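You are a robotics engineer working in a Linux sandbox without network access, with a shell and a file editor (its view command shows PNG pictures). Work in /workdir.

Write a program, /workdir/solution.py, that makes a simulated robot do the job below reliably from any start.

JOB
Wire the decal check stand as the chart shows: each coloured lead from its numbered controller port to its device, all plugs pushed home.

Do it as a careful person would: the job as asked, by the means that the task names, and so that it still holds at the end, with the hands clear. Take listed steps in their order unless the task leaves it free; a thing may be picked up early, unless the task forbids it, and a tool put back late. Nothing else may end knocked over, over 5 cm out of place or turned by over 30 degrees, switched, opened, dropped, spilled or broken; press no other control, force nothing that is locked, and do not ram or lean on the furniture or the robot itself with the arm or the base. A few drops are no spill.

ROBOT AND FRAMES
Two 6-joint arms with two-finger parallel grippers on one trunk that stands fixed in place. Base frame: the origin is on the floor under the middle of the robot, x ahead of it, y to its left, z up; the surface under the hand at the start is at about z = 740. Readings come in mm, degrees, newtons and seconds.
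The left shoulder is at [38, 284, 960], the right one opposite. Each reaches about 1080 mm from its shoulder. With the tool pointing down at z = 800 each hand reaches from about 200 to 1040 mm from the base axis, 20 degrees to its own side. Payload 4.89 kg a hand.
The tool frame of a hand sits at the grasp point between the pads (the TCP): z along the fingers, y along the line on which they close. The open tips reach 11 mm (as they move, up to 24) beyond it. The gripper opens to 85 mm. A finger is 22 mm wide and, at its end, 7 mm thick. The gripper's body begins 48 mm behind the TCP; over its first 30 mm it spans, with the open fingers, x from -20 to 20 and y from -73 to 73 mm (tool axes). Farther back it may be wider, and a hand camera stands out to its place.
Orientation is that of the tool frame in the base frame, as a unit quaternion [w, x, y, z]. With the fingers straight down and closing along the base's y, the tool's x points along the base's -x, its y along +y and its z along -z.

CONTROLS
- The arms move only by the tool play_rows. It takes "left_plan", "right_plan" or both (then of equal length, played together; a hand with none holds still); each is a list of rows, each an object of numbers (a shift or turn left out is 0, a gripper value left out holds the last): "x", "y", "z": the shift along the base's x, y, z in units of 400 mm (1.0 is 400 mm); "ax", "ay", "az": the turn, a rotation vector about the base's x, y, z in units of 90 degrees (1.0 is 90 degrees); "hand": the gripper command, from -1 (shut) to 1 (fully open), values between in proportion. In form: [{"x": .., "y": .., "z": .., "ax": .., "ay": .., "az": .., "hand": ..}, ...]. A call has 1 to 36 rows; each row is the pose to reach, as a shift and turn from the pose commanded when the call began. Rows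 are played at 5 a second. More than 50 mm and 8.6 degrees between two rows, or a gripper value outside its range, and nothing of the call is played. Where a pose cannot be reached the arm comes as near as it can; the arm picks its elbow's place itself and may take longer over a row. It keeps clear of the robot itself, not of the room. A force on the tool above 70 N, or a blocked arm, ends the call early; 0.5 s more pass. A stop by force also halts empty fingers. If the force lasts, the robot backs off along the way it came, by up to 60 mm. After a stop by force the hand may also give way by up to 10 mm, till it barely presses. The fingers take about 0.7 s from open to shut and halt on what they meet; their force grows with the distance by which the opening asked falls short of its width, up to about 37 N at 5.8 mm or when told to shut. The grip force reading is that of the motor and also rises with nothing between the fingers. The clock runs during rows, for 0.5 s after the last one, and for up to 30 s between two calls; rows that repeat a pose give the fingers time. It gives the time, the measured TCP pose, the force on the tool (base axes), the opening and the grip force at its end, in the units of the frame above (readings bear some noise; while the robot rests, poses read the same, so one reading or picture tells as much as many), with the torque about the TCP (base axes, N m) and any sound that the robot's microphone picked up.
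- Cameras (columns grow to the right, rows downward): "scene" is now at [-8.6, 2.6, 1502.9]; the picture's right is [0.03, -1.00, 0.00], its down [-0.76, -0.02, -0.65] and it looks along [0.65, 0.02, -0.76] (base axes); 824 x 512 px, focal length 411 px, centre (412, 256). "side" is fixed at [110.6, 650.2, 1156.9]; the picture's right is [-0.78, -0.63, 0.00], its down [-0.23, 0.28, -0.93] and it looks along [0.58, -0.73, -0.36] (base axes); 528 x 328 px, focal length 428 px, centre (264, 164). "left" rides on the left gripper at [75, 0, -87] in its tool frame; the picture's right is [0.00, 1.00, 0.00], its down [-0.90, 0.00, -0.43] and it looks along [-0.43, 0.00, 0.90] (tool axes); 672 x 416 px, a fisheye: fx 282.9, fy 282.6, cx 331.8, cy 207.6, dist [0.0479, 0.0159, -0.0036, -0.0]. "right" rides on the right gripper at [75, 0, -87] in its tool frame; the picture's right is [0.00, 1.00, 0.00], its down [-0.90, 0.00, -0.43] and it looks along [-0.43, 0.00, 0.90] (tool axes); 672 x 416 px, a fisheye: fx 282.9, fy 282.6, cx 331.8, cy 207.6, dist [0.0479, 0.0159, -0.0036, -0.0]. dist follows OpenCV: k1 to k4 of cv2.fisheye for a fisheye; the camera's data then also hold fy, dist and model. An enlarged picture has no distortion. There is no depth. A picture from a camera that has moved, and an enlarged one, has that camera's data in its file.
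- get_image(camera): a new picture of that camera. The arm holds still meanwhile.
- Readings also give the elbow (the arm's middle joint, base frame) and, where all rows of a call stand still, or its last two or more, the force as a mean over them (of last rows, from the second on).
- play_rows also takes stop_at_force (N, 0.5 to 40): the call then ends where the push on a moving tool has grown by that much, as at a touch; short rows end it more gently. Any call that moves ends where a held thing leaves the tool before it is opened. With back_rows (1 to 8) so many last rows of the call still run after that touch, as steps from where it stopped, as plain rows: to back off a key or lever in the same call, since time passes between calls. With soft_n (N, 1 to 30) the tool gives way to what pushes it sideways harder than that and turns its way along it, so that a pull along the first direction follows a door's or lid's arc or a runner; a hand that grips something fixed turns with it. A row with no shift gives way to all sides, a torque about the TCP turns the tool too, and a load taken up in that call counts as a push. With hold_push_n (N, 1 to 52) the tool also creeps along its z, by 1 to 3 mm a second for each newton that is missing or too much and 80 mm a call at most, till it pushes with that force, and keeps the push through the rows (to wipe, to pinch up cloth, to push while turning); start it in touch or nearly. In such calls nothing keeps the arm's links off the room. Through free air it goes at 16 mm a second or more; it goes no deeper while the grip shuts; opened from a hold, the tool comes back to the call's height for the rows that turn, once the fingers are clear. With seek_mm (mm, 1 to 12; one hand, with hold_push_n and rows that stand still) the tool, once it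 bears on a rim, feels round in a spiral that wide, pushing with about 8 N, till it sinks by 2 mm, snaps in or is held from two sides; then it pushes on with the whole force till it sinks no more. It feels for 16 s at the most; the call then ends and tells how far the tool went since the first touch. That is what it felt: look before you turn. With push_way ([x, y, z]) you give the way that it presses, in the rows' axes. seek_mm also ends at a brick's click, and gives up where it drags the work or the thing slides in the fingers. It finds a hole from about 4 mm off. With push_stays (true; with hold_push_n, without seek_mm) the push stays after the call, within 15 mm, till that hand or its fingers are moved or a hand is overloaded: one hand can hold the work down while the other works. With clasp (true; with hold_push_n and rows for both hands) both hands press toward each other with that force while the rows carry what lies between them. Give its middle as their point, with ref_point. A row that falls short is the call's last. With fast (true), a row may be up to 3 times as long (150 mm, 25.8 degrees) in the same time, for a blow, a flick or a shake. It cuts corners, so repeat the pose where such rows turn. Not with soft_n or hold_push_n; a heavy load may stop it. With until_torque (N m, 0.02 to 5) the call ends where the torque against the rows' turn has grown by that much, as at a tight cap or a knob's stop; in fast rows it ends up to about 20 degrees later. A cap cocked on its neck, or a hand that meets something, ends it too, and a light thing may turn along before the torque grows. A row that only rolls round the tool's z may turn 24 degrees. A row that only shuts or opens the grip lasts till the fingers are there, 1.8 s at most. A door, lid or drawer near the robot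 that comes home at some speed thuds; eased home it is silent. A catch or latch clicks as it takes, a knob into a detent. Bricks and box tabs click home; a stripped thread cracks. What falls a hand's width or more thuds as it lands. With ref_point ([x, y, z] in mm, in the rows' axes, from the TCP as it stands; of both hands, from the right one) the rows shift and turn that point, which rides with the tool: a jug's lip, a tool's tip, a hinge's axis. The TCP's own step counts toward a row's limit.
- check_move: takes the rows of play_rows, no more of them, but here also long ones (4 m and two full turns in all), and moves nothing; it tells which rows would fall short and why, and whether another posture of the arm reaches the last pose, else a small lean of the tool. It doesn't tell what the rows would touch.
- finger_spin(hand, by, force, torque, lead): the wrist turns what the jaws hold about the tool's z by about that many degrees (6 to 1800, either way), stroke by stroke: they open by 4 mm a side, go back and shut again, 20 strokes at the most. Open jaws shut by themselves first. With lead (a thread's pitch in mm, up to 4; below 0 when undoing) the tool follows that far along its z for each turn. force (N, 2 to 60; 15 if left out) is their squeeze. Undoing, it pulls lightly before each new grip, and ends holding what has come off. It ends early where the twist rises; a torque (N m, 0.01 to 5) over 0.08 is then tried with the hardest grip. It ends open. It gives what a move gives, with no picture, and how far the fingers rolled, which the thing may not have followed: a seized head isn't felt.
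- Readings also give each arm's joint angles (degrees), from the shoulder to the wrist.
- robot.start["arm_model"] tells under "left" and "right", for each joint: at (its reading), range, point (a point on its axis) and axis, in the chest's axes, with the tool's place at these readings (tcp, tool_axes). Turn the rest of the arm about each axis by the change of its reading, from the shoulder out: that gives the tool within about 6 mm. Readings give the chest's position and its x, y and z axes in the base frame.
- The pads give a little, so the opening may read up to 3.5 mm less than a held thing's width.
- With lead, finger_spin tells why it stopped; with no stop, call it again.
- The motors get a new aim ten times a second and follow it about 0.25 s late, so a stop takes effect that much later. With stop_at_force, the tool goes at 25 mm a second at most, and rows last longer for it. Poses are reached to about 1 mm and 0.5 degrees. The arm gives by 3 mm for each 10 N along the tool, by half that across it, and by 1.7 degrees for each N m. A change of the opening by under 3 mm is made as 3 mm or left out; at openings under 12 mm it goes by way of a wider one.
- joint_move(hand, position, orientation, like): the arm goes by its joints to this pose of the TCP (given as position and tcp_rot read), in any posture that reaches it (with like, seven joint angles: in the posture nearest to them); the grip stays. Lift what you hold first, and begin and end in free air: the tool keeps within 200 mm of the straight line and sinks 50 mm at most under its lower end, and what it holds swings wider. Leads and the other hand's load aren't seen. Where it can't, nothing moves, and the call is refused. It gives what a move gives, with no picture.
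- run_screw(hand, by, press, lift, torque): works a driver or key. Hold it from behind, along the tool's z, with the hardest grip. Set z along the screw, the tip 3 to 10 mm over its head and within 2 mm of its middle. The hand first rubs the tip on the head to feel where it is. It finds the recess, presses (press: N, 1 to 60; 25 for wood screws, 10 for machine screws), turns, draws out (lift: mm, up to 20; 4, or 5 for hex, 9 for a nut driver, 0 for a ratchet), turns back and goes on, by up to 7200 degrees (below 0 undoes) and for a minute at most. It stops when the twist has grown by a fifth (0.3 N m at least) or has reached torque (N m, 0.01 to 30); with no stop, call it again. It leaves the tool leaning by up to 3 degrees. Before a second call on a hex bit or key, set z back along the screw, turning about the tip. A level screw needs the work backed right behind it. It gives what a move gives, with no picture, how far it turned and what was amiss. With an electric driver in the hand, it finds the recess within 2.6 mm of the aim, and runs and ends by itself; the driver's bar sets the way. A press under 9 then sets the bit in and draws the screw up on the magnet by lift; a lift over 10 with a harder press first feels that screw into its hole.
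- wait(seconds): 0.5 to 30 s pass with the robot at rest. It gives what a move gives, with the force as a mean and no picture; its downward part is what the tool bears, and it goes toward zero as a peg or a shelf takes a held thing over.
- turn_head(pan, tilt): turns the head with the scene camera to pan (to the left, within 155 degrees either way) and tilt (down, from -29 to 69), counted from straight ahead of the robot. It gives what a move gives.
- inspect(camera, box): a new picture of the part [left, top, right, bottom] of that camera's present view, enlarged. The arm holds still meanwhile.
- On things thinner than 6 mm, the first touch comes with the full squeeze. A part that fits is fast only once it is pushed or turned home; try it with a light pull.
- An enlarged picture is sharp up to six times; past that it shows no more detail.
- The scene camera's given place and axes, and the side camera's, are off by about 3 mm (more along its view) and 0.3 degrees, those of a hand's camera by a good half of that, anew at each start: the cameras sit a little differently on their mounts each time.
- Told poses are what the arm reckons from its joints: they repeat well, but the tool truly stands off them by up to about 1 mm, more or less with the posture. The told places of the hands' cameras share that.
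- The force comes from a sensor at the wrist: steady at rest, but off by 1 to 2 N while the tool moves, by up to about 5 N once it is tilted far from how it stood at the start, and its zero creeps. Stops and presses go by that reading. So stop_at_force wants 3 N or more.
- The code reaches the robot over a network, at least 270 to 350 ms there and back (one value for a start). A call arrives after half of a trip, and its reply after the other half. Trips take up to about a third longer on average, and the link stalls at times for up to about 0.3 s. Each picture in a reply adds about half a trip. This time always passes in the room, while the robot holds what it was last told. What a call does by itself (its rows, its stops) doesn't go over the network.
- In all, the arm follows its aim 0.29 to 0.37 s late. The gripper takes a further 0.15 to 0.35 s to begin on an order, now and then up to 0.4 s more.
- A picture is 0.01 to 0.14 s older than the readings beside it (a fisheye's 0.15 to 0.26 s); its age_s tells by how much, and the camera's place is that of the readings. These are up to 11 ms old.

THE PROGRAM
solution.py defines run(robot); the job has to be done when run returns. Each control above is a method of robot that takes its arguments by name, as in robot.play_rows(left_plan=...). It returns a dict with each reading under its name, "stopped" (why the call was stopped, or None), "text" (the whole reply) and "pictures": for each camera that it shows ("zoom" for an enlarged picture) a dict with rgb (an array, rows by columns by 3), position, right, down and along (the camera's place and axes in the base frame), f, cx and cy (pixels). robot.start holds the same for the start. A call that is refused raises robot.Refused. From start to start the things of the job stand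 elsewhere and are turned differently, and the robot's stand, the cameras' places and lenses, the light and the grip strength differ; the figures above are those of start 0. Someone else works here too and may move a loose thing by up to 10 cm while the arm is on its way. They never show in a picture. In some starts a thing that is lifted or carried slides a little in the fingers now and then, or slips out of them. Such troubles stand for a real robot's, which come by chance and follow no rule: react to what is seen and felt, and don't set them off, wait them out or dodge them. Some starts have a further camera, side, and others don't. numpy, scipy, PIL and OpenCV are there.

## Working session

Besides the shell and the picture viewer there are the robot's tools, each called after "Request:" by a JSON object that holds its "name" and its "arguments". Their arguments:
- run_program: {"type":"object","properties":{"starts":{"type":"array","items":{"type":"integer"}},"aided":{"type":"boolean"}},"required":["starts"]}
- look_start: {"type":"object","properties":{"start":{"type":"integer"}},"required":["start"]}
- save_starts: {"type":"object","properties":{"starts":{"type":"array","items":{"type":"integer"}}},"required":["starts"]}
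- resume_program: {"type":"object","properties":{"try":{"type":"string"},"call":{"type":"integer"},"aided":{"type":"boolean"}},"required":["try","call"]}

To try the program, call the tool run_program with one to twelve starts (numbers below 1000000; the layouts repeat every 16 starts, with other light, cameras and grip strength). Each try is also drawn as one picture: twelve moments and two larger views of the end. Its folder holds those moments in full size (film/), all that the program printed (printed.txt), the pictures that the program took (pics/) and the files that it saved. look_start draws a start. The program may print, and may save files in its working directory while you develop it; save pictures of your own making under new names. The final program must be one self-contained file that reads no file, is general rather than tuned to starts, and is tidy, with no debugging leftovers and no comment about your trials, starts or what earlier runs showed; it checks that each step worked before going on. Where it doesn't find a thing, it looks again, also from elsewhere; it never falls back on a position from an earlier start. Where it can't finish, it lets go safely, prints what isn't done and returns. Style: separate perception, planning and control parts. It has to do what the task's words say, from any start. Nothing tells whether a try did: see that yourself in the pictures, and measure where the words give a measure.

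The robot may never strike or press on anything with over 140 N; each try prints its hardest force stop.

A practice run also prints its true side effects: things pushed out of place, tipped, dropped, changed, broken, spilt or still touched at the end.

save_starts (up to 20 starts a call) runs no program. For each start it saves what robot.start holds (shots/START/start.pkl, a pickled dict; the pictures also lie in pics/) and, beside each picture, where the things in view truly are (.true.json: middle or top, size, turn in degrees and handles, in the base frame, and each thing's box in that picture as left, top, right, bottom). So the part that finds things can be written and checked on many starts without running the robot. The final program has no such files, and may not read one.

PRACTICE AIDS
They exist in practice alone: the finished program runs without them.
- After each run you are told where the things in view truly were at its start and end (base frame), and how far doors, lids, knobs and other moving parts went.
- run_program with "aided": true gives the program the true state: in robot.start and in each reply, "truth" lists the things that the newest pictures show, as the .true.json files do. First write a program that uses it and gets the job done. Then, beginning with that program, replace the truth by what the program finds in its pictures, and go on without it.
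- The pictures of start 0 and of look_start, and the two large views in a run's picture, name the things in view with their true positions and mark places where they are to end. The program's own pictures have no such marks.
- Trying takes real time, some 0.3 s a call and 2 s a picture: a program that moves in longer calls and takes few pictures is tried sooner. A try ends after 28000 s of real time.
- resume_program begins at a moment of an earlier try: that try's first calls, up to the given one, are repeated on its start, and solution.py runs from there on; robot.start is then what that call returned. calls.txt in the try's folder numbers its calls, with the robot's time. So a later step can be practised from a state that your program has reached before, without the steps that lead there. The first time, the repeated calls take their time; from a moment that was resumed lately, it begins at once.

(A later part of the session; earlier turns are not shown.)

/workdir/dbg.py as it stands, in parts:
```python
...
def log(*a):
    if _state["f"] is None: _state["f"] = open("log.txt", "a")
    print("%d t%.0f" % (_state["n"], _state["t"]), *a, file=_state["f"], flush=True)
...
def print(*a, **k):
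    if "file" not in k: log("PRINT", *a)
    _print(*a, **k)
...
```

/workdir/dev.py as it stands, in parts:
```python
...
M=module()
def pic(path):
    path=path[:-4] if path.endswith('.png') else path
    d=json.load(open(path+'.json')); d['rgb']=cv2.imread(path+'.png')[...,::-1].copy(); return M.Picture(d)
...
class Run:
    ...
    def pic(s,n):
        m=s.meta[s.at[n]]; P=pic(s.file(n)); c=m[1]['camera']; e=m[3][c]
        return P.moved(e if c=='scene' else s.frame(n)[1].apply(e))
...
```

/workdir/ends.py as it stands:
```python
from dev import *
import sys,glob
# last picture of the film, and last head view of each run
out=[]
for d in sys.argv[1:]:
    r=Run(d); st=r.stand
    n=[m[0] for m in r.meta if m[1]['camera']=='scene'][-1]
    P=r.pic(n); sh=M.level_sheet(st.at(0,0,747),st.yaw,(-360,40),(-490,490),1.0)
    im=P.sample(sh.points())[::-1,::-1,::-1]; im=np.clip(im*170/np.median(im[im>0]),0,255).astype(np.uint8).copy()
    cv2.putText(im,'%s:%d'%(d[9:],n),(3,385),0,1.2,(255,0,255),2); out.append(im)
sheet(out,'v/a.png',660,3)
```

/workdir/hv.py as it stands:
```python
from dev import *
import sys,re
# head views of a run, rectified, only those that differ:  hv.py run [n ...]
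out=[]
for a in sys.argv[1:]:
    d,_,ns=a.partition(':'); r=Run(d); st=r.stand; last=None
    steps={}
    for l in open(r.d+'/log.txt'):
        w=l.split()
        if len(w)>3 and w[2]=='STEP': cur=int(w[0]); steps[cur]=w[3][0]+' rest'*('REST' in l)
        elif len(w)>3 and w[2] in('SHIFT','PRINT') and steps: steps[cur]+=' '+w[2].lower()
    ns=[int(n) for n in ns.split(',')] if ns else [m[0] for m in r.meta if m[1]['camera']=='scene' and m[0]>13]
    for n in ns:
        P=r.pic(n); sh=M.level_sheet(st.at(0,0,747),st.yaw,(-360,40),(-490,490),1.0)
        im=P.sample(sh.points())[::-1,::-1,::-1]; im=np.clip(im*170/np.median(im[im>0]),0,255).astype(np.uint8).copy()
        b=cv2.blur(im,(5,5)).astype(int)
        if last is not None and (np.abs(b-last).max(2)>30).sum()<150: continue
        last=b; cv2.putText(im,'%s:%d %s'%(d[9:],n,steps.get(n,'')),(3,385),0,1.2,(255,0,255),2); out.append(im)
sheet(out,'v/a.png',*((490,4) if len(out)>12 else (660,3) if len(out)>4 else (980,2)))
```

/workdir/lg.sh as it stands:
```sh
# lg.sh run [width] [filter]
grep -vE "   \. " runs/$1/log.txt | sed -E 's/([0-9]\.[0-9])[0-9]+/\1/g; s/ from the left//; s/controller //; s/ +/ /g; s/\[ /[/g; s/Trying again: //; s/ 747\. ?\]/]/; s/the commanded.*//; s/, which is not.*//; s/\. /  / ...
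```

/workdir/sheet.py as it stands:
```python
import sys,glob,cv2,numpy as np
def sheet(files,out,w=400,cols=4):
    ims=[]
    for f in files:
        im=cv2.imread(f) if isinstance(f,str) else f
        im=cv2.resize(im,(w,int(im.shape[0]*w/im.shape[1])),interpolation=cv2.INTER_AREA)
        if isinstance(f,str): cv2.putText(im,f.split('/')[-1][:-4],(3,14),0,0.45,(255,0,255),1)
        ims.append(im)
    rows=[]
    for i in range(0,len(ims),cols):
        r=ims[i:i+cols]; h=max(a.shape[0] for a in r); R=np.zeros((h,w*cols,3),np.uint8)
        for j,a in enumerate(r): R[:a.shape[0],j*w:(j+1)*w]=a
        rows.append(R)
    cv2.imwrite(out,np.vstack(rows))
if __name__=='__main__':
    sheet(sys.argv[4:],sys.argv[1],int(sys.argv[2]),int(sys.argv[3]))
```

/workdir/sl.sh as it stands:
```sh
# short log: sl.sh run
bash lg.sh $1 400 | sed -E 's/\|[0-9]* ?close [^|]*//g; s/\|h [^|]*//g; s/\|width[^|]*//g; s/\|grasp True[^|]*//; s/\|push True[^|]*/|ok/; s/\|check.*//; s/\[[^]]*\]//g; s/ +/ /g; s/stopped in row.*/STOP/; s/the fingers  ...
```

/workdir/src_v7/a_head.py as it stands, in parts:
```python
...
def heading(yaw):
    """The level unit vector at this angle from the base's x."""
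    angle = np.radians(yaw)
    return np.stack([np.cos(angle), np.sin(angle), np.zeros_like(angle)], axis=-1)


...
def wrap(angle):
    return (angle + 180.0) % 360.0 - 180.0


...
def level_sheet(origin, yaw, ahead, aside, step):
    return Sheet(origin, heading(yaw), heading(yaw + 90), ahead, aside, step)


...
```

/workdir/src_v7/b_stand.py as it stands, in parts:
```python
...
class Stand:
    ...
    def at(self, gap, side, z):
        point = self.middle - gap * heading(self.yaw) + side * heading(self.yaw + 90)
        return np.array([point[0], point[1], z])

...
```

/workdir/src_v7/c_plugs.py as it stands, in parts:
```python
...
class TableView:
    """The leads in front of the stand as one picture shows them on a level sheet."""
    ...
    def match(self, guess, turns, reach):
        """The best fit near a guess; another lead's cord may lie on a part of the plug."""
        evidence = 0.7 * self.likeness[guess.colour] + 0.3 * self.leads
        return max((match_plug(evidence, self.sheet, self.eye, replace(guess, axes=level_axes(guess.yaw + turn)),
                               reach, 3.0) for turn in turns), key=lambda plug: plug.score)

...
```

Request:
{"name": "run_program", "arguments": {"starts": [301,303,304,308,309,316,317,319,324,325]}}

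```text
start 301: the program ran to its end; ended at 1029 s after 339 calls; force stops 0; side effects: none; picture: runs/028_start301/film.png
truly, at the start (base frame, mm): yellow lead middle [620.0, -68.0, 743.0]; yellow plug middle [748.0, -105.0, 747.0], turned -117.0 degrees; yellow plug middle [725.0, -149.0, 747.0], turned -117.0 degrees; white lead middle [558.0, 89.0, 743.0]; white plug middle [677.0, 143.0, 747.0], turned -76.0 degrees; white plug middle [689.0, 95.0, 747.0], turned -76.0 degrees; blue lead middle [548.0, -73.0, 743.0]; blue plug middle [677.0, -47.0, 747.0], turned -90.0 degrees; blue plug middle [676.0, -97.0, 747.0], turned -87.0 degrees; orange lead middle [631.0, -540.0, 743.0]; orange plug middle [732.0, -456.0, 747.0], turned -62.0 degrees; orange plug middle [756.0, -501.0, 747.0], turned -62.0 degrees; green lead middle [649.0, -275.0, 743.0]; green plug middle [765.0, -209.0, 747.0], turned -71.0 degrees; green plug middle [781.0, -256.0, 747.0], turned -71.0 degrees; red lead middle [606.0, -366.0, 743.0]
truly, at the end (base frame, mm): yellow lead middle [718.0, 66.0, 754.0]; yellow plug middle [821.0, 215.0, 770.0], turned -90.0 degrees; yellow plug middle [821.0, -70.0, 770.0], turned -90.0 degrees; white lead middle [711.0, -16.0, 754.0]; white plug middle [819.0, 120.0, 770.0], turned -90.0 degrees; white plug middle [819.0, -150.0, 770.0], turned -90.0 degrees; blue lead middle [701.0, -75.0, 752.0]; blue plug middle [818.0, 23.0, 770.0], turned -86.0 degrees; blue plug middle [819.0, -110.0, 770.0], turned -90.0 degrees; orange lead middle [697.0, -277.0, 754.0]; orange plug middle [819.0, -190.0, 770.0], turned -90.0 degrees; orange plug middle [819.0, -365.0, 770.0], turned -90.0 degrees; green lead middle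 [704.0, -345.0, 753.0]; green plug middle [821.0, -230.0, 770.0], turned -90.0 degrees; green plug middle [821.0, -460.0, 770.0], turned -90.0 degrees; red lead middle [715.0, -412.0, 753.0]
All leads are plugged in.

start 303: the program ran to its end; ended at 935 s after 309 calls; force stops 0; side effects: none; picture: runs/028_start303/film.png
truly, at the start (base frame, mm): yellow lead middle [388.0, 28.0, 743.0]; yellow plug middle [516.0, -16.0, 747.0], turned -120.0 degrees; yellow plug middle [486.0, -58.0, 747.0], turned -118.0 degrees; white lead middle [333.0, 145.0, 743.0]; white plug middle [449.0, 206.0, 747.0], turned -73.0 degrees; white plug middle [463.0, 158.0, 747.0], turned -73.0 degrees; blue lead middle [325.0, 24.0, 744.0]; blue plug middle [430.0, 102.0, 747.0], turned -65.0 degrees; blue plug middle [452.0, 57.0, 747.0], turned -65.0 degrees; orange lead middle [324.0, -480.0, 743.0]; orange plug middle [429.0, -403.0, 747.0], turned -65.0 degrees; orange plug middle [451.0, -448.0, 747.0], turned -65.0 degrees; green lead middle [339.0, -192.0, 743.0]; green plug middle [465.0, -146.0, 747.0], turned -81.0 degrees; green plug middle [473.0, -195.0, 747.0], turned -81.0 degrees; red lead middle [416.0, -244.0, 743.0]
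truly, at the end (base frame, mm): yellow lead middle [466.0, 124.0, 756.0]; yellow plug middle [572.0, 265.0, 770.0], turned -90.0 degrees; yellow plug middle [571.0, -20.0, 770.0], turned -90.0 degrees; white lead middle [461.0, 33.0, 755.0]; white plug middle [569.0, 170.0, 770.0], turned -90.0 degrees; white plug middle [569.0, -100.0, 770.0], turned -91.0 degrees; blue lead middle [445.0, 19.0, 751.0]; blue plug middle [569.0, 75.0, 770.0], turned -90.0 degrees; blue plug middle [569.0, -60.0, 770.0], turned -91.0 degrees; orange lead middle [447.0, -227.0, 754.0]; orange plug middle [569.0, -140.0, 770.0], turned -90.0 degrees; orange plug middle [569.0, -315.0, 770.0], turned -90.0 degrees; green lead middle [454.0, -295.0, 754.0]; green plug middle [571.0, -180.0, 770.0], turned -90.0 degrees; green plug middle [571.0, -410.0, 770.0], turned -91.0 degrees; red lead middle [467.0, -369.0, 754.0]
All leads are plugged in.

start 304: the program ran to its end; ended at 928 s after 323 calls; force stops 0; side effects: none; picture: runs/028_start304/film.png
truly, at the start (base frame, mm): yellow lead middle [592.0, 38.0, 747.0]; yellow plug middle [706.0, 6.0, 748.0], turned 84.0 degrees; yellow plug middle [718.0, -19.0, 747.0], turned 62.0 degrees; white lead middle [573.0, 343.0, 743.0]; white plug middle [699.0, 309.0, 747.0], turned -116.0 degrees; white plug middle [677.0, 264.0, 747.0], turned -116.0 degrees; blue lead middle [554.0, 45.0, 743.0]; blue plug middle [672.0, 107.0, 747.0], turned -70.0 degrees; blue plug middle [679.0, 65.0, 747.0], turned -72.0 degrees; orange lead middle [546.0, -325.0, 744.0]; orange plug middle [672.0, -339.0, 747.0], turned -105.0 degrees; orange plug middle [665.0, -388.0, 747.0], turned -107.0 degrees; green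 lead middle [584.0, -217.0, 743.0]; green plug middle [700.0, -150.0, 747.0], turned -70.0 degrees; green plug middle [716.0, -197.0, 747.0], turned -71.0 degrees; red lead middle [499.0, -252.0, 744.0]
truly, at the end (base frame, mm): yellow lead middle [665.0, 171.0, 754.0]; yellow plug middle [771.0, 315.0, 770.0], turned -90.0 degrees; yellow plug middle [771.0, 30.0, 770.0], turned -90.0 degrees; white lead middle [661.0, 84.0, 756.0]; white plug middle [769.0, 220.0, 770.0], turned -90.0 degrees; white plug middle [769.0, -50.0, 770.0], turned -90.0 degrees; blue lead middle [645.0, 60.0, 751.0]; blue plug middle [769.0, 125.0, 770.0], turned -90.0 degrees; blue plug middle [769.0, -10.0, 770.0], turned -91.0 degrees; orange lead middle [647.0, -180.0, 753.0]; orange plug middle [769.0, -90.0, 770.0], turned -90.0 degrees; orange plug middle [769.0, -265.0, 770.0], turned -90.0 degrees; green lead middle [654.0, -248.0, 752.0]; green plug middle [771.0, -130.0, 770.0], turned -90.0 degrees; green plug middle [771.0, -360.0, 770.0], turned -90.0 degrees; red lead middle [665.0, -312.0, 756.0]
All leads are plugged in.

start 308: the program ran to its end; ended at 881 s after 283 calls; force stops 0; side effects: none; picture: runs/028_start308/film.png
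truly, at the start (base frame, mm): yellow lead middle [670.0, 65.0, 744.0]; yellow plug middle [806.0, 86.0, 747.0], turned -92.0 degrees; yellow plug middle [796.0, 35.0, 747.0], turned -90.0 degrees; white lead middle [694.0, 361.0, 743.0]; white plug middle [823.0, 338.0, 747.0], turned -111.0 degrees; white plug middle [805.0, 291.0, 747.0], turned -111.0 degrees; blue lead middle [633.0, 82.0, 745.0]; blue plug middle [710.0, 176.0, 747.0], turned -60.0 degrees; blue plug middle [762.0, 137.0, 747.0], turned -64.0 degrees; orange lead middle [699.0, -390.0, 743.0]; orange plug middle [809.0, -319.0, 747.0], turned -68.0 degrees; orange plug middle [828.0, -366.0, 747.0], turned -68.0 degrees; green lead middle [697.0, -133.0, 743.0]; green plug middle [812.0, -66.0, 747.0], turned -70.0 degrees; green plug middle [829.0, -113.0, 747.0], turned -70.0 degrees; red lead middle [692.0, -258.0, 743.0]
truly, at the end (base frame, mm): yellow lead middle [766.0, 225.0, 756.0]; yellow plug middle [872.0, 365.0, 770.0], turned -90.0 degrees; yellow plug middle [872.0, 80.0, 770.0], turned -90.0 degrees; white lead middle [761.0, 132.0, 755.0]; white plug middle [869.0, 269.0, 770.0], turned -88.0 degrees; white plug middle [869.0, 0.0, 770.0], turned -91.0 degrees; blue lead middle [745.0, 120.0, 751.0]; blue plug middle [869.0, 175.0, 770.0], turned -91.0 degrees; blue plug middle [869.0, 40.0, 770.0], turned -92.0 degrees; orange lead middle [747.0, -127.0, 754.0]; orange plug middle [869.0, -40.0, 770.0], turned -90.0 degrees; orange plug middle [869.0, -215.0, 770.0], turned -90.0 degrees; green lead middle [754.0, -195.0, 754.0]; green plug middle [871.0, -80.0, 770.0], turned -89.0 degrees; green plug middle [871.0, -310.0, 770.0], turned -90.0 degrees; red lead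 middle [765.0, -262.0, 754.0]
All leads are plugged in.

start 309: the program ran to its end; ended at 852 s after 278 calls; force stops 0; side effects: none; picture: runs/028_start309/film.png
truly, at the start (base frame, mm): yellow lead middle [635.0, -47.0, 744.0]; yellow plug middle [747.0, 8.0, 747.0], turned -83.0 degrees; yellow plug middle [775.0, -37.0, 747.0], turned -76.0 degrees; white lead middle [573.0, 148.0, 742.0]; white plug middle [699.0, 184.0, 747.0], turned -85.0 degrees; white plug middle [704.0, 134.0, 747.0], turned -85.0 degrees; blue lead middle [688.0, 221.0, 746.0]; blue plug middle [811.0, 176.0, 747.0], turned -127.0 degrees; blue plug middle [781.0, 136.0, 747.0], turned -127.0 degrees; orange lead middle [709.0, -371.0, 743.0]; orange plug middle [836.0, -403.0, 747.0], turned -115.0 degrees; orange plug middle [815.0, -448.0, 747.0], turned -115.0 degrees; green lead middle [653.0, -97.0, 744.0]; green plug middle [785.0, -128.0, 747.0], turned -115.0 degrees; green plug middle [759.0, -172.0, 747.0], turned -106.0 degrees; red lead middle [636.0, -268.0, 743.0]
truly, at the end (base frame, mm): yellow lead middle [766.0, 176.0, 755.0]; yellow plug middle [872.0, 315.0, 770.0], turned -90.0 degrees; yellow plug middle [871.0, 30.0, 770.0], turned -90.0 degrees; white lead middle [761.0, 82.0, 755.0]; white plug middle [869.0, 220.0, 770.0], turned -90.0 degrees; white plug middle [869.0, -49.0, 770.0], turned -92.0 degrees; blue lead middle [751.0, 76.0, 757.0]; blue plug middle [869.0, 125.0, 770.0], turned -91.0 degrees; blue plug middle [869.0, -10.0, 770.0], turned -90.0 degrees; orange lead middle [747.0, -177.0, 754.0]; orange plug middle [869.0, -90.0, 770.0], turned -89.0 degrees; orange plug middle [869.0, -265.0, 770.0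], turned -90.0 degrees; green lead middle [754.0, -245.0, 754.0]; green plug middle [871.0, -130.0, 770.0], turned -90.0 degrees; green plug middle [871.0, -360.0, 770.0], turned -90.0 degrees; red lead middle [765.0, -312.0, 754.0]
All leads are plugged in.

start 316: the program ran to its end; ended at 1042 s after 338 calls; force stops 0; side effects: none; picture: runs/028_start316/film.png
truly, at the start (base frame, mm): yellow lead middle [562.0, 140.0, 744.0]; yellow plug middle [698.0, 122.0, 747.0], turned -101.0 degrees; yellow plug middle [678.0, 89.0, 747.0], turned -100.0 degrees; white lead middle [554.0, 349.0, 743.0]; white plug middle [677.0, 395.0, 747.0], turned -81.0 degrees; white plug middle [685.0, 346.0, 747.0], turned -81.0 degrees; blue lead middle [542.0, 170.0, 744.0]; blue plug middle [637.0, 243.0, 747.0], turned -71.0 degrees; blue plug middle [674.0, 216.0, 747.0], turned -64.0 degrees; orange lead middle [458.0, -221.0, 740.0]; orange plug middle [587.0, -215.0, 747.0], turned -99.0 degrees; orange plug middle [584.0, -263.0, 747.0], turned -98.0 degrees; green lead middle [586.0, -37.0, 743.0]; green plug middle [719.0, -45.0, 747.0], turned -104.0 degrees; green plug middle [707.0, -94.0, 747.0], turned -104.0 degrees; red lead middle [601.0, -222.0, 743.0]
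truly, at the end (base frame, mm): yellow lead middle [701.0, 268.0, 774.0]; yellow plug middle [771.0, 414.0, 770.0], turned -88.0 degrees; yellow plug middle [771.0, 130.0, 770.0], turned 89.0 degrees; white lead middle [702.0, 213.0, 766.0]; white plug middle [769.0, 319.0, 770.0], turned -89.0 degrees; white plug middle [769.0, 50.0, 770.0], turned -92.0 degrees; blue lead middle [694.0, 212.0, 767.0]; blue plug middle [769.0, 225.0, 770.0], turned -90.0 degrees; blue plug middle [769.0, 90.0, 770.0], turned -91.0 degrees; orange lead middle [647.0, -76.0, 755.0]; orange plug middle [769.0, 10.0, 770.0], turned -90.0 degrees; orange plug middle [769.0, -165.0, 770.0], turned -90.0 degrees; green lead middle [654.0, -145.0, 754.0]; green plug middle [771.0, -30.0, 770.0], turned -90.0 degrees; green plug middle [771.0, -260.0, 770.0], turned -90.0 degrees; red lead middle [665.0, -212.0, 754.0]
Trying again: the fingers stopped at 0.0 mm, which is not what they were to take.
Trying again: the fingers stopped at 0.0 mm, which is not what they were to take.
Trying again: something lies in the fingers' way.
All leads are plugged in.

start 317: the program ran to its end; ended at 1028 s after 342 calls; force stops 0; side effects: none; picture: runs/028_start317/film.png
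truly, at the start (base frame, mm): yellow lead middle [620.0, -68.0, 743.0]; yellow plug middle [748.0, -104.0, 747.0], turned -117.0 degrees; yellow plug middle [725.0, -149.0, 747.0], turned -117.0 degrees; white lead middle [558.0, 89.0, 743.0]; white plug middle [677.0, 143.0, 747.0], turned -76.0 degrees; white plug middle [689.0, 95.0, 747.0], turned -76.0 degrees; blue lead middle [548.0, -73.0, 743.0]; blue plug middle [677.0, -47.0, 747.0], turned -90.0 degrees; blue plug middle [676.0, -97.0, 747.0], turned -87.0 degrees; orange lead middle [631.0, -540.0, 743.0]; orange plug middle [732.0, -456.0, 747.0], turned -62.0 degrees; orange plug middle [756.0, -501.0, 747.0], turned -62.0 degrees; green lead middle [649.0, -275.0, 743.0]; green plug middle [765.0, -209.0, 747.0], turned -71.0 degrees; green plug middle [781.0, -256.0, 747.0], turned -71.0 degrees; red lead middle [606.0, -366.0, 743.0]
truly, at the end (base frame, mm): yellow lead middle [717.0, 77.0, 754.0]; yellow plug middle [821.0, 215.0, 770.0], turned -90.0 degrees; yellow plug middle [821.0, -70.0, 770.0], turned -90.0 degrees; white lead middle [711.0, -15.0, 754.0]; white plug middle [819.0, 120.0, 770.0], turned -90.0 degrees; white plug middle [819.0, -150.0, 770.0], turned -91.0 degrees; blue lead middle [705.0, -79.0, 753.0]; blue plug middle [819.0, 25.0, 770.0], turned -90.0 degrees; blue plug middle [819.0, -111.0, 770.0], turned -88.0 degrees; orange lead middle [697.0, -277.0, 755.0]; orange plug middle [819.0, -190.0, 770.0], turned -90.0 degrees; orange plug middle [819.0, -365.0, 771.0], turned -90.0 degrees; green lead middle [704.0, -346.0, 754.0]; green plug middle [821.0, -230.0, 770.0], turned -89.0 degrees; green plug middle [821.0, -460.0, 770.0], turned -90.0 degrees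; red lead middle [715.0, -412.0, 753.0]
All leads are plugged in.

start 319: the program ran to its end; ended at 896 s after 301 calls; force stops 0; side effects: none; picture: runs/028_start319/film.png
truly, at the start (base frame, mm): yellow lead middle [388.0, 28.0, 743.0]; yellow plug middle [516.0, -16.0, 747.0], turned -120.0 degrees; yellow plug middle [486.0, -58.0, 747.0], turned -118.0 degrees; white lead middle [333.0, 145.0, 743.0]; white plug middle [449.0, 206.0, 747.0], turned -73.0 degrees; white plug middle [463.0, 158.0, 747.0], turned -73.0 degrees; blue lead middle [325.0, 24.0, 744.0]; blue plug middle [430.0, 102.0, 747.0], turned -65.0 degrees; blue plug middle [452.0, 57.0, 747.0], turned -65.0 degrees; orange lead middle [324.0, -480.0, 743.0]; orange plug middle [429.0, -403.0, 747.0], turned -65.0 degrees; orange plug middle [451.0, -448.0, 747.0], turned -65.0 degrees; green lead middle [339.0, -192.0, 743.0]; green plug middle [465.0, -146.0, 747.0], turned -81.0 degrees; green plug middle [473.0, -195.0, 747.0], turned -81.0 degrees; red lead middle [416.0, -244.0, 743.0]
truly, at the end (base frame, mm): yellow lead middle [465.0, 124.0, 756.0]; yellow plug middle [572.0, 265.0, 770.0], turned -90.0 degrees; yellow plug middle [571.0, -20.0, 770.0], turned -90.0 degrees; white lead middle [461.0, 33.0, 755.0]; white plug middle [569.0, 170.0, 770.0], turned -90.0 degrees; white plug middle [569.0, -100.0, 770.0], turned -91.0 degrees; blue lead middle [445.0, 21.0, 751.0]; blue plug middle [569.0, 75.0, 770.0], turned -90.0 degrees; blue plug middle [569.0, -60.0, 770.0], turned -91.0 degrees; orange lead middle [447.0, -227.0, 755.0]; orange plug middle [569.0, -140.0, 770.0], turned -89.0 degrees; orange plug middle [569.0, -315.0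, 770.0], turned -90.0 degrees; green lead middle [454.0, -296.0, 754.0]; green plug middle [571.0, -180.0, 770.0], turned -90.0 degrees; green plug middle [571.0, -410.0, 770.0], turned -90.0 degrees; red lead middle [467.0, -369.0, 754.0]
All leads are plugged in.

start 324: the program ran to its end; ended at 912 s after 309 calls; force stops 0; side effects: none; picture: runs/028_start324/film.png
truly, at the start (base frame, mm): yellow lead middle [670.0, 65.0, 744.0]; yellow plug middle [806.0, 86.0, 747.0], turned -92.0 degrees; yellow plug middle [796.0, 35.0, 747.0], turned -90.0 degrees; white lead middle [694.0, 361.0, 743.0]; white plug middle [823.0, 338.0, 747.0], turned -111.0 degrees; white plug middle [805.0, 291.0, 747.0], turned -111.0 degrees; blue lead middle [633.0, 82.0, 745.0]; blue plug middle [710.0, 176.0, 747.0], turned -60.0 degrees; blue plug middle [762.0, 137.0, 747.0], turned -64.0 degrees; orange lead middle [699.0, -390.0, 743.0]; orange plug middle [809.0, -319.0, 747.0], turned -68.0 degrees; orange plug middle [828.0, -366.0, 747.0], turned -68.0 degrees; green lead middle [697.0, -133.0, 743.0]; green plug middle [812.0, -66.0, 747.0], turned -70.0 degrees; green plug middle [829.0, -113.0, 747.0], turned -70.0 degrees; red lead middle [692.0, -258.0, 743.0]
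truly, at the end (base frame, mm): yellow lead middle [766.0, 225.0, 756.0]; yellow plug middle [872.0, 365.0, 770.0], turned -90.0 degrees; yellow plug middle [871.0, 80.0, 770.0], turned -90.0 degrees; white lead middle [761.0, 132.0, 755.0]; white plug middle [869.0, 269.0, 770.0], turned -89.0 degrees; white plug middle [869.0, 0.0, 770.0], turned -90.0 degrees; blue lead middle [746.0, 120.0, 751.0]; blue plug middle [869.0, 175.0, 770.0], turned -90.0 degrees; blue plug middle [869.0, 40.0, 770.0], turned -90.0 degrees; orange lead middle [747.0, -127.0, 754.0]; orange plug middle [869.0, -40.0, 770.0], turned -90.0 degrees; orange plug middle [869.0, -215.0, 770.0], turned -90.0 degrees; green lead middle [754.0, -195.0, 753.0]; green plug middle [871.0, -80.0, 770.0], turned -90.0 degrees; green plug middle [871.0, -310.0, 770.0], turned -90.0 degrees; red lead middle [765.0, -262.0, 753.0]
All leads are plugged in.

start 325: the program ran to its end; ended at 935 s after 304 calls; force stops 0; side effects: none; picture: runs/028_start325/film.png
truly, at the start (base frame, mm): yellow lead middle [635.0, -47.0, 744.0]; yellow plug middle [747.0, 9.0, 747.0], turned -83.0 degrees; yellow plug middle [775.0, -36.0, 747.0], turned -76.0 degrees; white lead middle [573.0, 148.0, 742.0]; white plug middle [699.0, 184.0, 747.0], turned -85.0 degrees; white plug middle [704.0, 134.0, 747.0], turned -85.0 degrees; blue lead middle [688.0, 221.0, 746.0]; blue plug middle [811.0, 176.0, 747.0], turned -127.0 degrees; blue plug middle [781.0, 136.0, 747.0], turned -127.0 degrees; orange lead middle [709.0, -371.0, 743.0]; orange plug middle [837.0, -402.0, 747.0], turned -115.0 degrees; orange plug middle [815.0, -448.0, 747.0], turned -115.0 degrees; green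 lead middle [653.0, -96.0, 744.0]; green plug middle [785.0, -127.0, 747.0], turned -115.0 degrees; green plug middle [759.0, -172.0, 747.0], turned -106.0 degrees; red lead middle [636.0, -268.0, 743.0]
truly, at the end (base frame, mm): yellow lead middle [767.0, 176.0, 755.0]; yellow plug middle [871.0, 315.0, 770.0], turned -90.0 degrees; yellow plug middle [871.0, 30.0, 770.0], turned -90.0 degrees; white lead middle [761.0, 82.0, 758.0]; white plug middle [869.0, 220.0, 770.0], turned -90.0 degrees; white plug middle [869.0, -50.0, 770.0], turned -91.0 degrees; blue lead middle [744.0, 54.0, 753.0]; blue plug middle [869.0, 125.0, 770.0], turned -90.0 degrees; blue plug middle [869.0, -10.0, 770.0], turned -90.0 degrees; orange lead middle [753.0, -200.0, 755.0]; orange plug middle [869.0, -90.0, 770.0], turned -89.0 degrees; orange plug middle [869.0, -265.0, 770.0], turned -90.0 degrees; green lead middle [754.0, -237.0, 755.0]; green plug middle [871.0, -130.0, 770.0], turned -90.0 degrees; green plug middle [871.0, -360.0, 770.0], turned -90.0 degrees; red lead middle [765.0, -312.0, 754.0]
All leads are plugged in.
```

```bash
cd /workdir; for s in 301 317 316; do bash sl.sh 028_start$s; echo; done; grep -c pop runs/028*/log.txt | tr '\n' ' '; grep " check " runs/028_start301/log.txt | cut -c1-70; python3 ends.py runs/028_start301 runs/028_start317 runs/028_start316 runs/028_start325 runs/028_start309 runs/028_start303
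```

```text
 stand -0.2|;rgbwyo 15 orange device 4 27 0.8 REST -8.3|;rgbwyo 26 orange port 4 27 0.8 REST -5.4|;rgbwyo 37 green port 5 18 0.6 REST -4.7|;rgbwyo 48 green device 5 18 0.6 REST -4.8|;rgbwyo 59 red port 6 12 0.7|ok|;rgbwyo 73 red device 6 -12 0.7|ok|;gbwyo 87 green device 5 18 0.6|ok|;gbwyo 101 green port 5 48 0.5|ok|;bwyo 115 yellow port 1 -27 0.8 REST -8.4|;bwyo 126 yellow device 1 -27 0.7 REST -6.6|;bwyo 137 blue device 3 0 0.8|ok|;bwyo 151 blue port 2 -33 0.5|ok|;wyo 165 yellow device 1 -60 0.7 REST -5.6|;wyo 176 white port 3 12 0.5|ok|;wyo 190 white device 2 60 0.4|ok|;yo 204 yellow port 1 -66 0.7|DRAW 25 4.4|slid 1.9|;yo 215 yellow port 1 18 0.7|DRAW 31 1.5|slid 3.0|;yo 225 yellow device 1 12 0.8|ok|;yo 239 yellow port 1 -75 0.7|grasp False 1.8|SHIFT 13 -77 0.8 2.1|slid 3.0|;yo 249 yellow port 1 -69 0.7|grasp False 1.8|SHIFT 0 -20 0.0 0.7|slid 14.1|;yo 259 yellow port 1 -66 0.7|ok|;o 273 orange port 4 21 0.7|ok|;o 287 orange device 4 -60 0.8|ok;;

 stand 0.0|;rgbwyo 15 orange device 4 27 0.7 REST -8.5|;rgbwyo 26 orange port 4 30 0.7 REST -5.4|;rgbwyo 37 green port 5 18 0.5 REST -4.8|;rgbwyo 48 green device 5 18 0.5 REST -4.8|;rgbwyo 59 red port 6 12 0.7|ok|;rgbwyo 73 red device 6 -15 0.8|ok|;gbwyo 87 green device 5 18 0.5|ok|;gbwyo 101 green port 5 48 0.4|ok|;bwyo 115 yellow port 1 -27 0.7 REST -8.4|;bwyo 126 yellow device 1 -27 0.7 REST -6.7|;bwyo 137 blue device 3 0 0.7|ok|;bwyo 151 blue port 2 -33 0.4|ok|;wyo 165 yellow device 1 -66 0.7 REST -5.0|;wyo 176 white port 3 12 0.5|ok|;wyo 190 white device 2 60 0.4|ok|;yo 204 yellow port 1 -69 0.7|DRAW 25 4.4|slid 2.8|;yo 215 yellow port 1 33 0.7|DRAW 34 1.4|slid 3.1|;yo 225 yellow device 1 48 0.6 REST -27.4|;yo 236 yellow device 1 48 0.7|ok|;yo 250 yellow port 1 -42 0.4|grasp False 7.3|SHIFT 0 -29 0.6 1.3|slid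 8.4|;yo 260 yellow port 1 -21 0.8|ok|;o 274 orange port 4 21 0.7|ok|;o 288 orange device 4 -60 0.7|ok;;

 stand -0.0|;rgobwy 15 orange device 4 -9 0.8 REST -7.8|;rgobwy 26 green port 5 -15 0.6 REST -5.7|;rgobwy 37 orange port 4 -9 0.8 REST -3.9|;rgobwy 48 green device 5 -15 0.6 REST -2.7|;rgobwy 59 red device 6 -3 0.7|ok|;rgobwy 73 red port 6 18 0.8|ok|;gobwy 87 green port 5 -12 0.6|ok|;gobwy 101 green device 5 -12 0.3|grasp False 12.9|SHIFT 3 -38 0.5 0.9|slid 2.4|;gobwy 111 green device 5 -33 0.4|grasp False 3.3|SHIFT 0 -12 0.0 0.7|slid 14.0|;gobwy 121 green device 5 -39 0.6|ok|;obwy 135 orange port 4 -27 0.8|ok|;obwy 149 orange device 4 -93 0.8|ok|;bwy 163 yellow port 1 -12 0.7 REST -11.9|;bwy 174 yellow device 1 -12 0.7 REST -5.9|;bwy 185 blue port 2 27 0.8|ok|;bwy 199 blue device 3 18 0.7|ok|;wy 213 yellow port 1 -66 0.8|DRAW 40 2.2|217 PRINT w 0.0 mm|;wy 221 yellow port 1 -66 0.8|DRAW 34 2.5|225 PRINT w 0.0 mm|;wy 229 yellow port 1 -66 0.8|DRAW 40 2.9|233 PRINT something lies in the fingers' way.|;wy 237 white port 3 9 0.4|ok|;wy 251 white device 2 66 0.3|ok|;y 265 yellow device 1 -75 0.7|ok|;y 279 yellow port 1 -117 0.7|SHIFT 0 -2 0.0 0.2|slid 13.5|;y 289 yellow port 1 -123 0.7|SHIFT 0 -2 0.0 0.4|slid 13.5|;y 299 yellow port 1 -111 0.7|ok;;

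runs/028_start301/log.txt:0 runs/028_start303/log.txt:0 runs/028_start304/log.txt:0 runs/028_start308/log.txt:0 runs/028_start309/log.txt:0 runs/028_start316/log.txt:0 runs/028_start317/log.txt:0 runs/028_start319/log.txt:0 runs/028_start324/log.txt:0 runs/028_start325/log.txt:0 301 t955 check red device 6 from the left 0.86 -1.0
303 t957 check green device 5 from the left 0.72 -0.5
305 t960 check orange device 4 from the left 0.9 -0.5
307 t962 check red controller port 6 0.86 -1.0
309 t964 check green controller port 5 0.81 -1.0
311 t966 check orange controller port 4 0.9 -0.5
313 t968 check white controller port 3 0.84 -0.0
315 t970 check blue controller port 2 0.85 -0.5
317 t972 check yellow controller port 1 0.89 -0.5
320 t981 check blue device 3 from the left 0.62 0.5
322 t984 check white device 2 from the left 0.84 1.0
331 t1005 check yellow device 1 from the left 0.92 1.5
```

View /workdir/v/a.png

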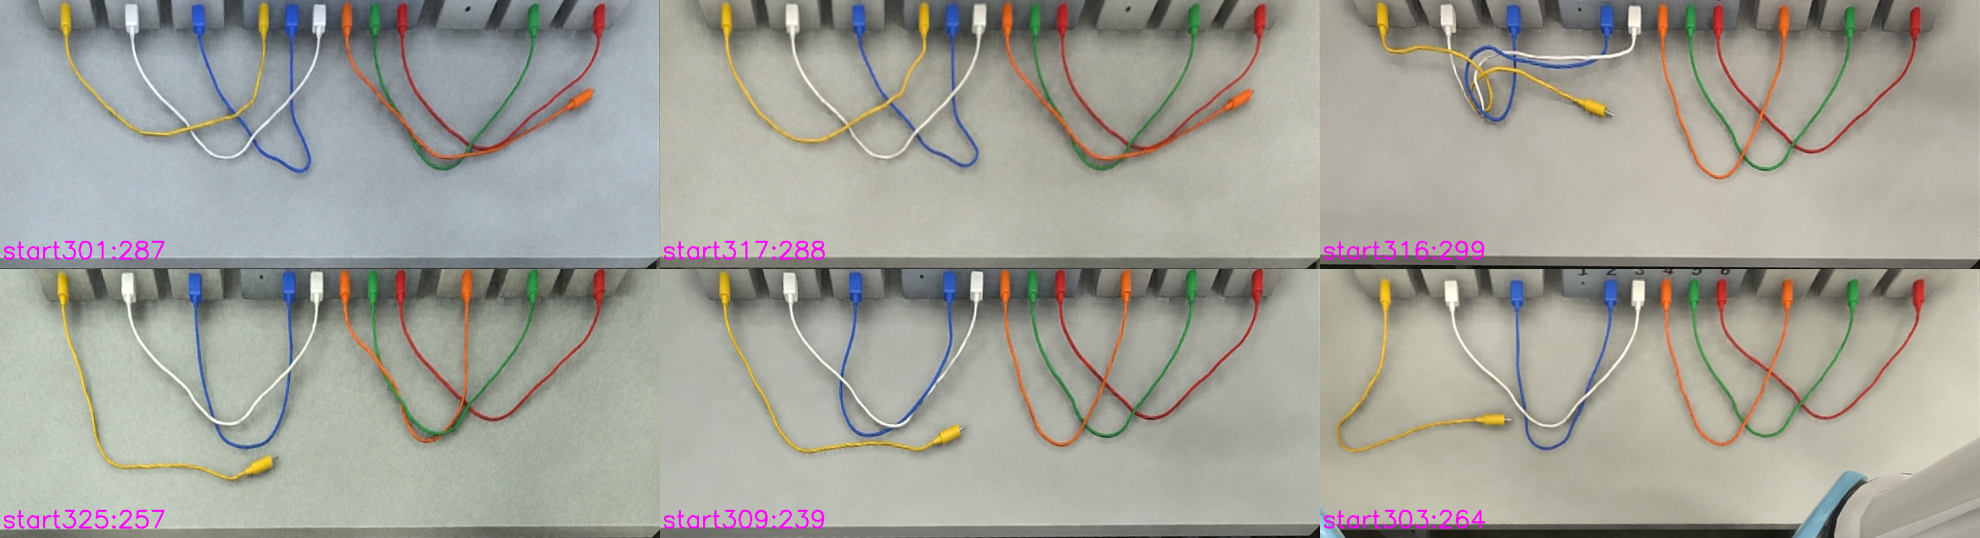

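```bash
cd /workdir; ls runs/028_start301; awk '$1>=213 && $1<=233' runs/028_start316/log.txt | cut -c1-140; cat > t18.py <<'E'
from dev import *
import sys
for d in sys.argv[1:]:
    r=Run(d); st=r.stand; st.room=300
    for p in st.ports: p.done=True
    o=[]
    for l in open(d+'/log.txt'):
        w=l.split()
        if len(w)>3 and w[2]=='check':
            n=int(w[0]); port=[p for p in st.ports if p.name in l][0]; hand=r.meta[r.at[n]][1]['camera']
            home=st.home(port,hand); sh=M.level_sheet(home.place,st.yaw,(-70,40),(-60,60),0.5)
            seen=M.TableView(r.pic(n),sh,st,-20).match(home,range(-6,7),(12,4))
            o.append('%s%s %.1f/%.1f/%d'%(port.colour[0],port.name[0],(home.place-seen.place)@M.heading(st.yaw),(seen.place-home.place)@M.heading(st.yaw+90),round(M.wrap(seen.yaw-st.yaw))))
    print(d[9:],' '.join(o))
E
python3 t18.py runs/028* runs/020_start221 runs/020_start253 runs/021_start269; python3 hv.py runs/028_start316:199,213,229,237,265,279
```

```text
calls.txt
film
film.png
log.txt
pics
pics.pkl
printed.txt
solution.py
stand.pkl
213 t660 order white yellow
213 t660 STEP yellow controller port 1 [619.9  37.6 747. ] -66 0.8
213 t660 DRAW 40 [605.9 230.6 764.8] [-70.9 239.1   0. ] 2.2
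214 t665   . 13 ([606.2, 231.6, 850.0], [0.0, 1.0, 0.0], 85.3)
215 t668   . 7 ([606.0, 230.2, 800.9], [0.7, 1.0, -0.4], 15.1)
216 t671   . 11 ([606.6, 230.7, 767.6], [-0.3, 0.5, 0.2], 15.1) stopped in row 11 (left hand): the force on the tool changed by as much as w
217 t673   . 4 ([606.5, 230.6, 767.8], [-0.1, 0.1, -0.4], 0.0)
217 t673 width 0.0
217 t673 PRINT Trying again: the fingers stopped at 0.0 mm, which is not what they were to take.
218 t675   . 4 ([607.1, 230.7, 767.8], [1.2, 0.8, 2.1], 10.0)
219 t682   . 12 ([606.2, 230.5, 916.9], [0.5, 0.8, -1.0], 10.0)
220 t685   . 11 ([520.0, 559.8, 1119.7], [0.2, 0.3, -1.2], 10.0)
221 t685 order white yellow
221 t685 STEP yellow controller port 1 [619.9  37.6 747. ] -66 0.8
221 t685 DRAW 34 [619.  210.1 764.8] [-123.9  259.6    0. ] 2.5
222 t691   . 13 ([619.0, 211.1, 849.5], [0.3, 0.3, -0.1], 85.3)
223 t694   . 7 ([618.9, 210.2, 800.0], [0.6, 0.8, 0.1], 15.7)
224 t697   . 11 ([618.6, 210.2, 767.4], [-0.3, 0.8, 1.3], 15.7) stopped in row 11 (left hand): the force on the tool changed by as much as w
225 t698   . 4 ([618.4, 210.1, 767.9], [-0.7, 0.6, 1.8], 0.0)
225 t698 width 0.0
225 t698 PRINT Trying again: the fingers stopped at 0.0 mm, which is not what they were to take.
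226 t700   . 4 ([618.8, 210.3, 767.8], [-0.1, 1.0, 2.1], 10.0)
227 t708   . 12 ([619.0, 210.2, 916.7], [-0.1, 0.6, -1.1], 10.0)
228 t711   . 12 ([520.5, 559.9, 1119.4], [0.5, -0.1, -0.9], 10.0)
229 t711 order white yellow
229 t711 STEP yellow controller port 1 [619.4  38.8 747. ] -66 0.81
229 t711 DRAW 40 [612.8 234.4 764.8] [-117.8  215.3    0. ] 2.9
230 t717   . 13 ([612.5, 235.4, 848.8], [0.7, 0.4, -0.7], 85.3)
231 t719   . 7 ([613.0, 234.1, 799.9], [0.9, 0.3, -0.3], 15.1)
232 t722   . 11 ([613.6, 234.2, 768.0], [0.0, 0.5, 1.2], 15.1) stopped in row 11 (left hand): the force on the tool changed by as much as wa
233 t724   . 4 ([613.6, 234.2, 768.0], [0.2, 0.5, 0.7], 15.1) stopped in row 3 (left hand): the force on the tool changed by as much as was 
233 t724 PRINT Trying again: something lies in the fingers' way.
start301 rd -1.0/0.0/0 gd -0.5/0.5/0 od -0.5/0.5/0 rc -1.0/-0.5/1 gc -1.0/0.0/1 oc -0.5/-0.5/0 wc -0.0/-0.0/-1 bc -0.5/-0.5/0 yc -0.5/-0.5/0 bd 0.4/-1.0/5 wd 1.0/-0.5/0 yd 1.5/0.0/0
start303 rd -0.0/0.5/-1 gd -0.0/0.5/-1 od -0.5/0.0/0 rc -1.0/0.0/0 gc -1.0/0.0/0 oc -1.0/-0.0/0 wc -0.5/0.5/-1 bc -1.5/0.4/-2 yc -1.0/0.5/0 bd -0.0/0.5/0 wd 1.0/-0.5/2 yd 0.0/0.5/1
start304 rd -0.5/0.5/0 gd -0.5/0.5/0 od -0.5/-0.0/0 rc -1.0/0.0/0 gc -1.5/0.0/1 oc -1.0/-0.0/0 wc 3.0/1.1/-2 bc -1.0/-0.0/-1 yc -0.0/0.5/0 bd -0.0/0.5/0 wd 0.5/0.0/0 yd 0.5/-0.0/1
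start308 rd -0.5/0.0/0 gd -0.5/-0.5/-1 od -1.0/0.0/0 rc -1.0/-0.5/2 gc -1.5/-1.0/0 oc -1.5/-0.5/0 wc -1.0/-0.0/-1 bc -1.0/1.0/-2 yc -1.0/-0.0/-1 bd -0.5/0.5/-1 wd -0.5/-0.5/2 yd -0.5/-0.0/0
start309 rd -2.0/-0.5/-1 gd -1.0/-0.5/-1 od -1.0/0.0/0 rc -1.0/0.0/1 gc -1.0/0.0/1 oc -1.0/-0.5/1 wc -0.0/0.5/-3 bc -0.5/-0.0/0 yc -0.5/0.0/0 bd -0.5/-0.0/-2 wd 0.5/-0.5/2 yd -0.5/-0.5/0
start316 rd -0.5/-0.0/-1 gd -0.0/0.5/0 od -1.0/-0.0/0 rc -1.0/-0.5/0 gc -1.0/-0.0/0 oc 0.0/0.0/0 wc 0.5/0.0/-2 bc -0.5/0.5/0 yc -0.5/-0.5/-1 bd 0.0/-0.0/1 wd 0.5/-1.0/1 yd -0.0/-1.0/2
start317 rd 0.0/0.5/0 gd -0.5/0.5/0 od -1.0/0.5/0 rc -1.0/0.0/1 gc -1.5/-0.5/1 oc -1.5/-1.0/0 wc -1.0/0.5/-1 bc -1.0/-0.5/2 yc -1.5/-0.0/0 bd 1.0/-0.6/3 wd 1.0/-0.0/0 yd -0.0/-0.5/0
start319 rd -0.5/0.5/-1 gd -0.5/-0.0/-1 od -0.5/-0.0/0 rc -1.0/0.0/0 gc -1.0/0.0/0 oc -1.0/-0.5/0 wc -0.5/-0.0/-3 bc -1.0/0.5/-2 yc -1.5/0.5/0 bd -0.0/0.5/0 wd 0.5/-0.0/1 yd 0.0/0.0/0
start324 rd -1.0/0.0/0 gd -0.5/-0.0/-1 od -1.0/-0.5/-1 rc -1.0/-0.5/0 gc -1.0/0.5/0 oc -0.5/0.0/0 wc -0.5/-0.0/0 bc -0.0/-0.0/-1 yc -0.5/0.5/0 bd -0.0/-0.0/0 wd 0.5/-0.5/1 yd 0.0/0.0/1
start325 rd 0.0/0.0/-1 gd 0.5/0.5/-1 od -0.5/0.5/0 rc -1.0/0.0/1 gc -0.5/0.5/1 oc -1.5/0.0/1 wc -0.5/1.0/-2 bc -1.0/0.5/0 yc 0.5/-0.0/0 bd 0.5/-0.0/0 wd 1.5/-0.0/0 yd 0.5/0.0/0
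start221 rd -1.5/-0.0/-1 gd -1.0/-0.0/0 od -0.5/-0.0/0 rc -0.5/0.0/1 gc 0.0/-0.5/0 oc 0.5/-0.0/1 wc 0.5/0.0/-3 bc 0.7/3.1/-6 yc 0.5/-1.0/0 bd 1.7/-2.7/6 wd 0.5/0.0/0 yd 0.4/-1.5/3
start253 rd -0.0/0.5/0 gd 0.5/0.5/0 od -0.5/0.0/0 rc -1.0/-0.5/0 gc -1.5/-0.5/0 oc -1.0/0.0/1 wc 2.6/4.3/-6 rd -0.0/0.5/0 gd 0.0/-0.0/-1 od -0.5/0.0/0 rc -1.5/-0.5/0 gc -1.5/-0.5/0 oc -1.5/-0.5/0 wc 12.1/-3.8/-1 bc -2.0/-0.1/-2 yc -1.5/-0.0/-1 bd -0.0/-0.0/0 wd 0.0/-0.5/-1 yd -0.5/-0.5/1 rd 0.5/0.5/0 gd -0.0/0.5/0 od -0.5/0.0/0 rc -1.0/-0.5/0 gc -1.0/-0.5/0 oc -1.5/-0.5/0 wc -1.5/-0.5/-1 bc 0.8/2.1/-6 yc -1.5/-0.0/0 bd -0.0/-0.0/0 wd -0.0/-0.5/0 yd -0.5/-0.5/1
start269 rd 0.0/0.0/-1 gd -0.5/0.0/0 od -0.5/0.0/0 rc -1.0/-0.5/1 gc -0.5/-0.5/0 oc -0.5/-0.5/2 wc -0.5/0.0/0 bc -0.6/-1.5/3 yc -0.5/-0.5/0 bd 0.3/-2.0/5 wd 0.5/-1.0/1 yd -0.0/-1.0/0
```

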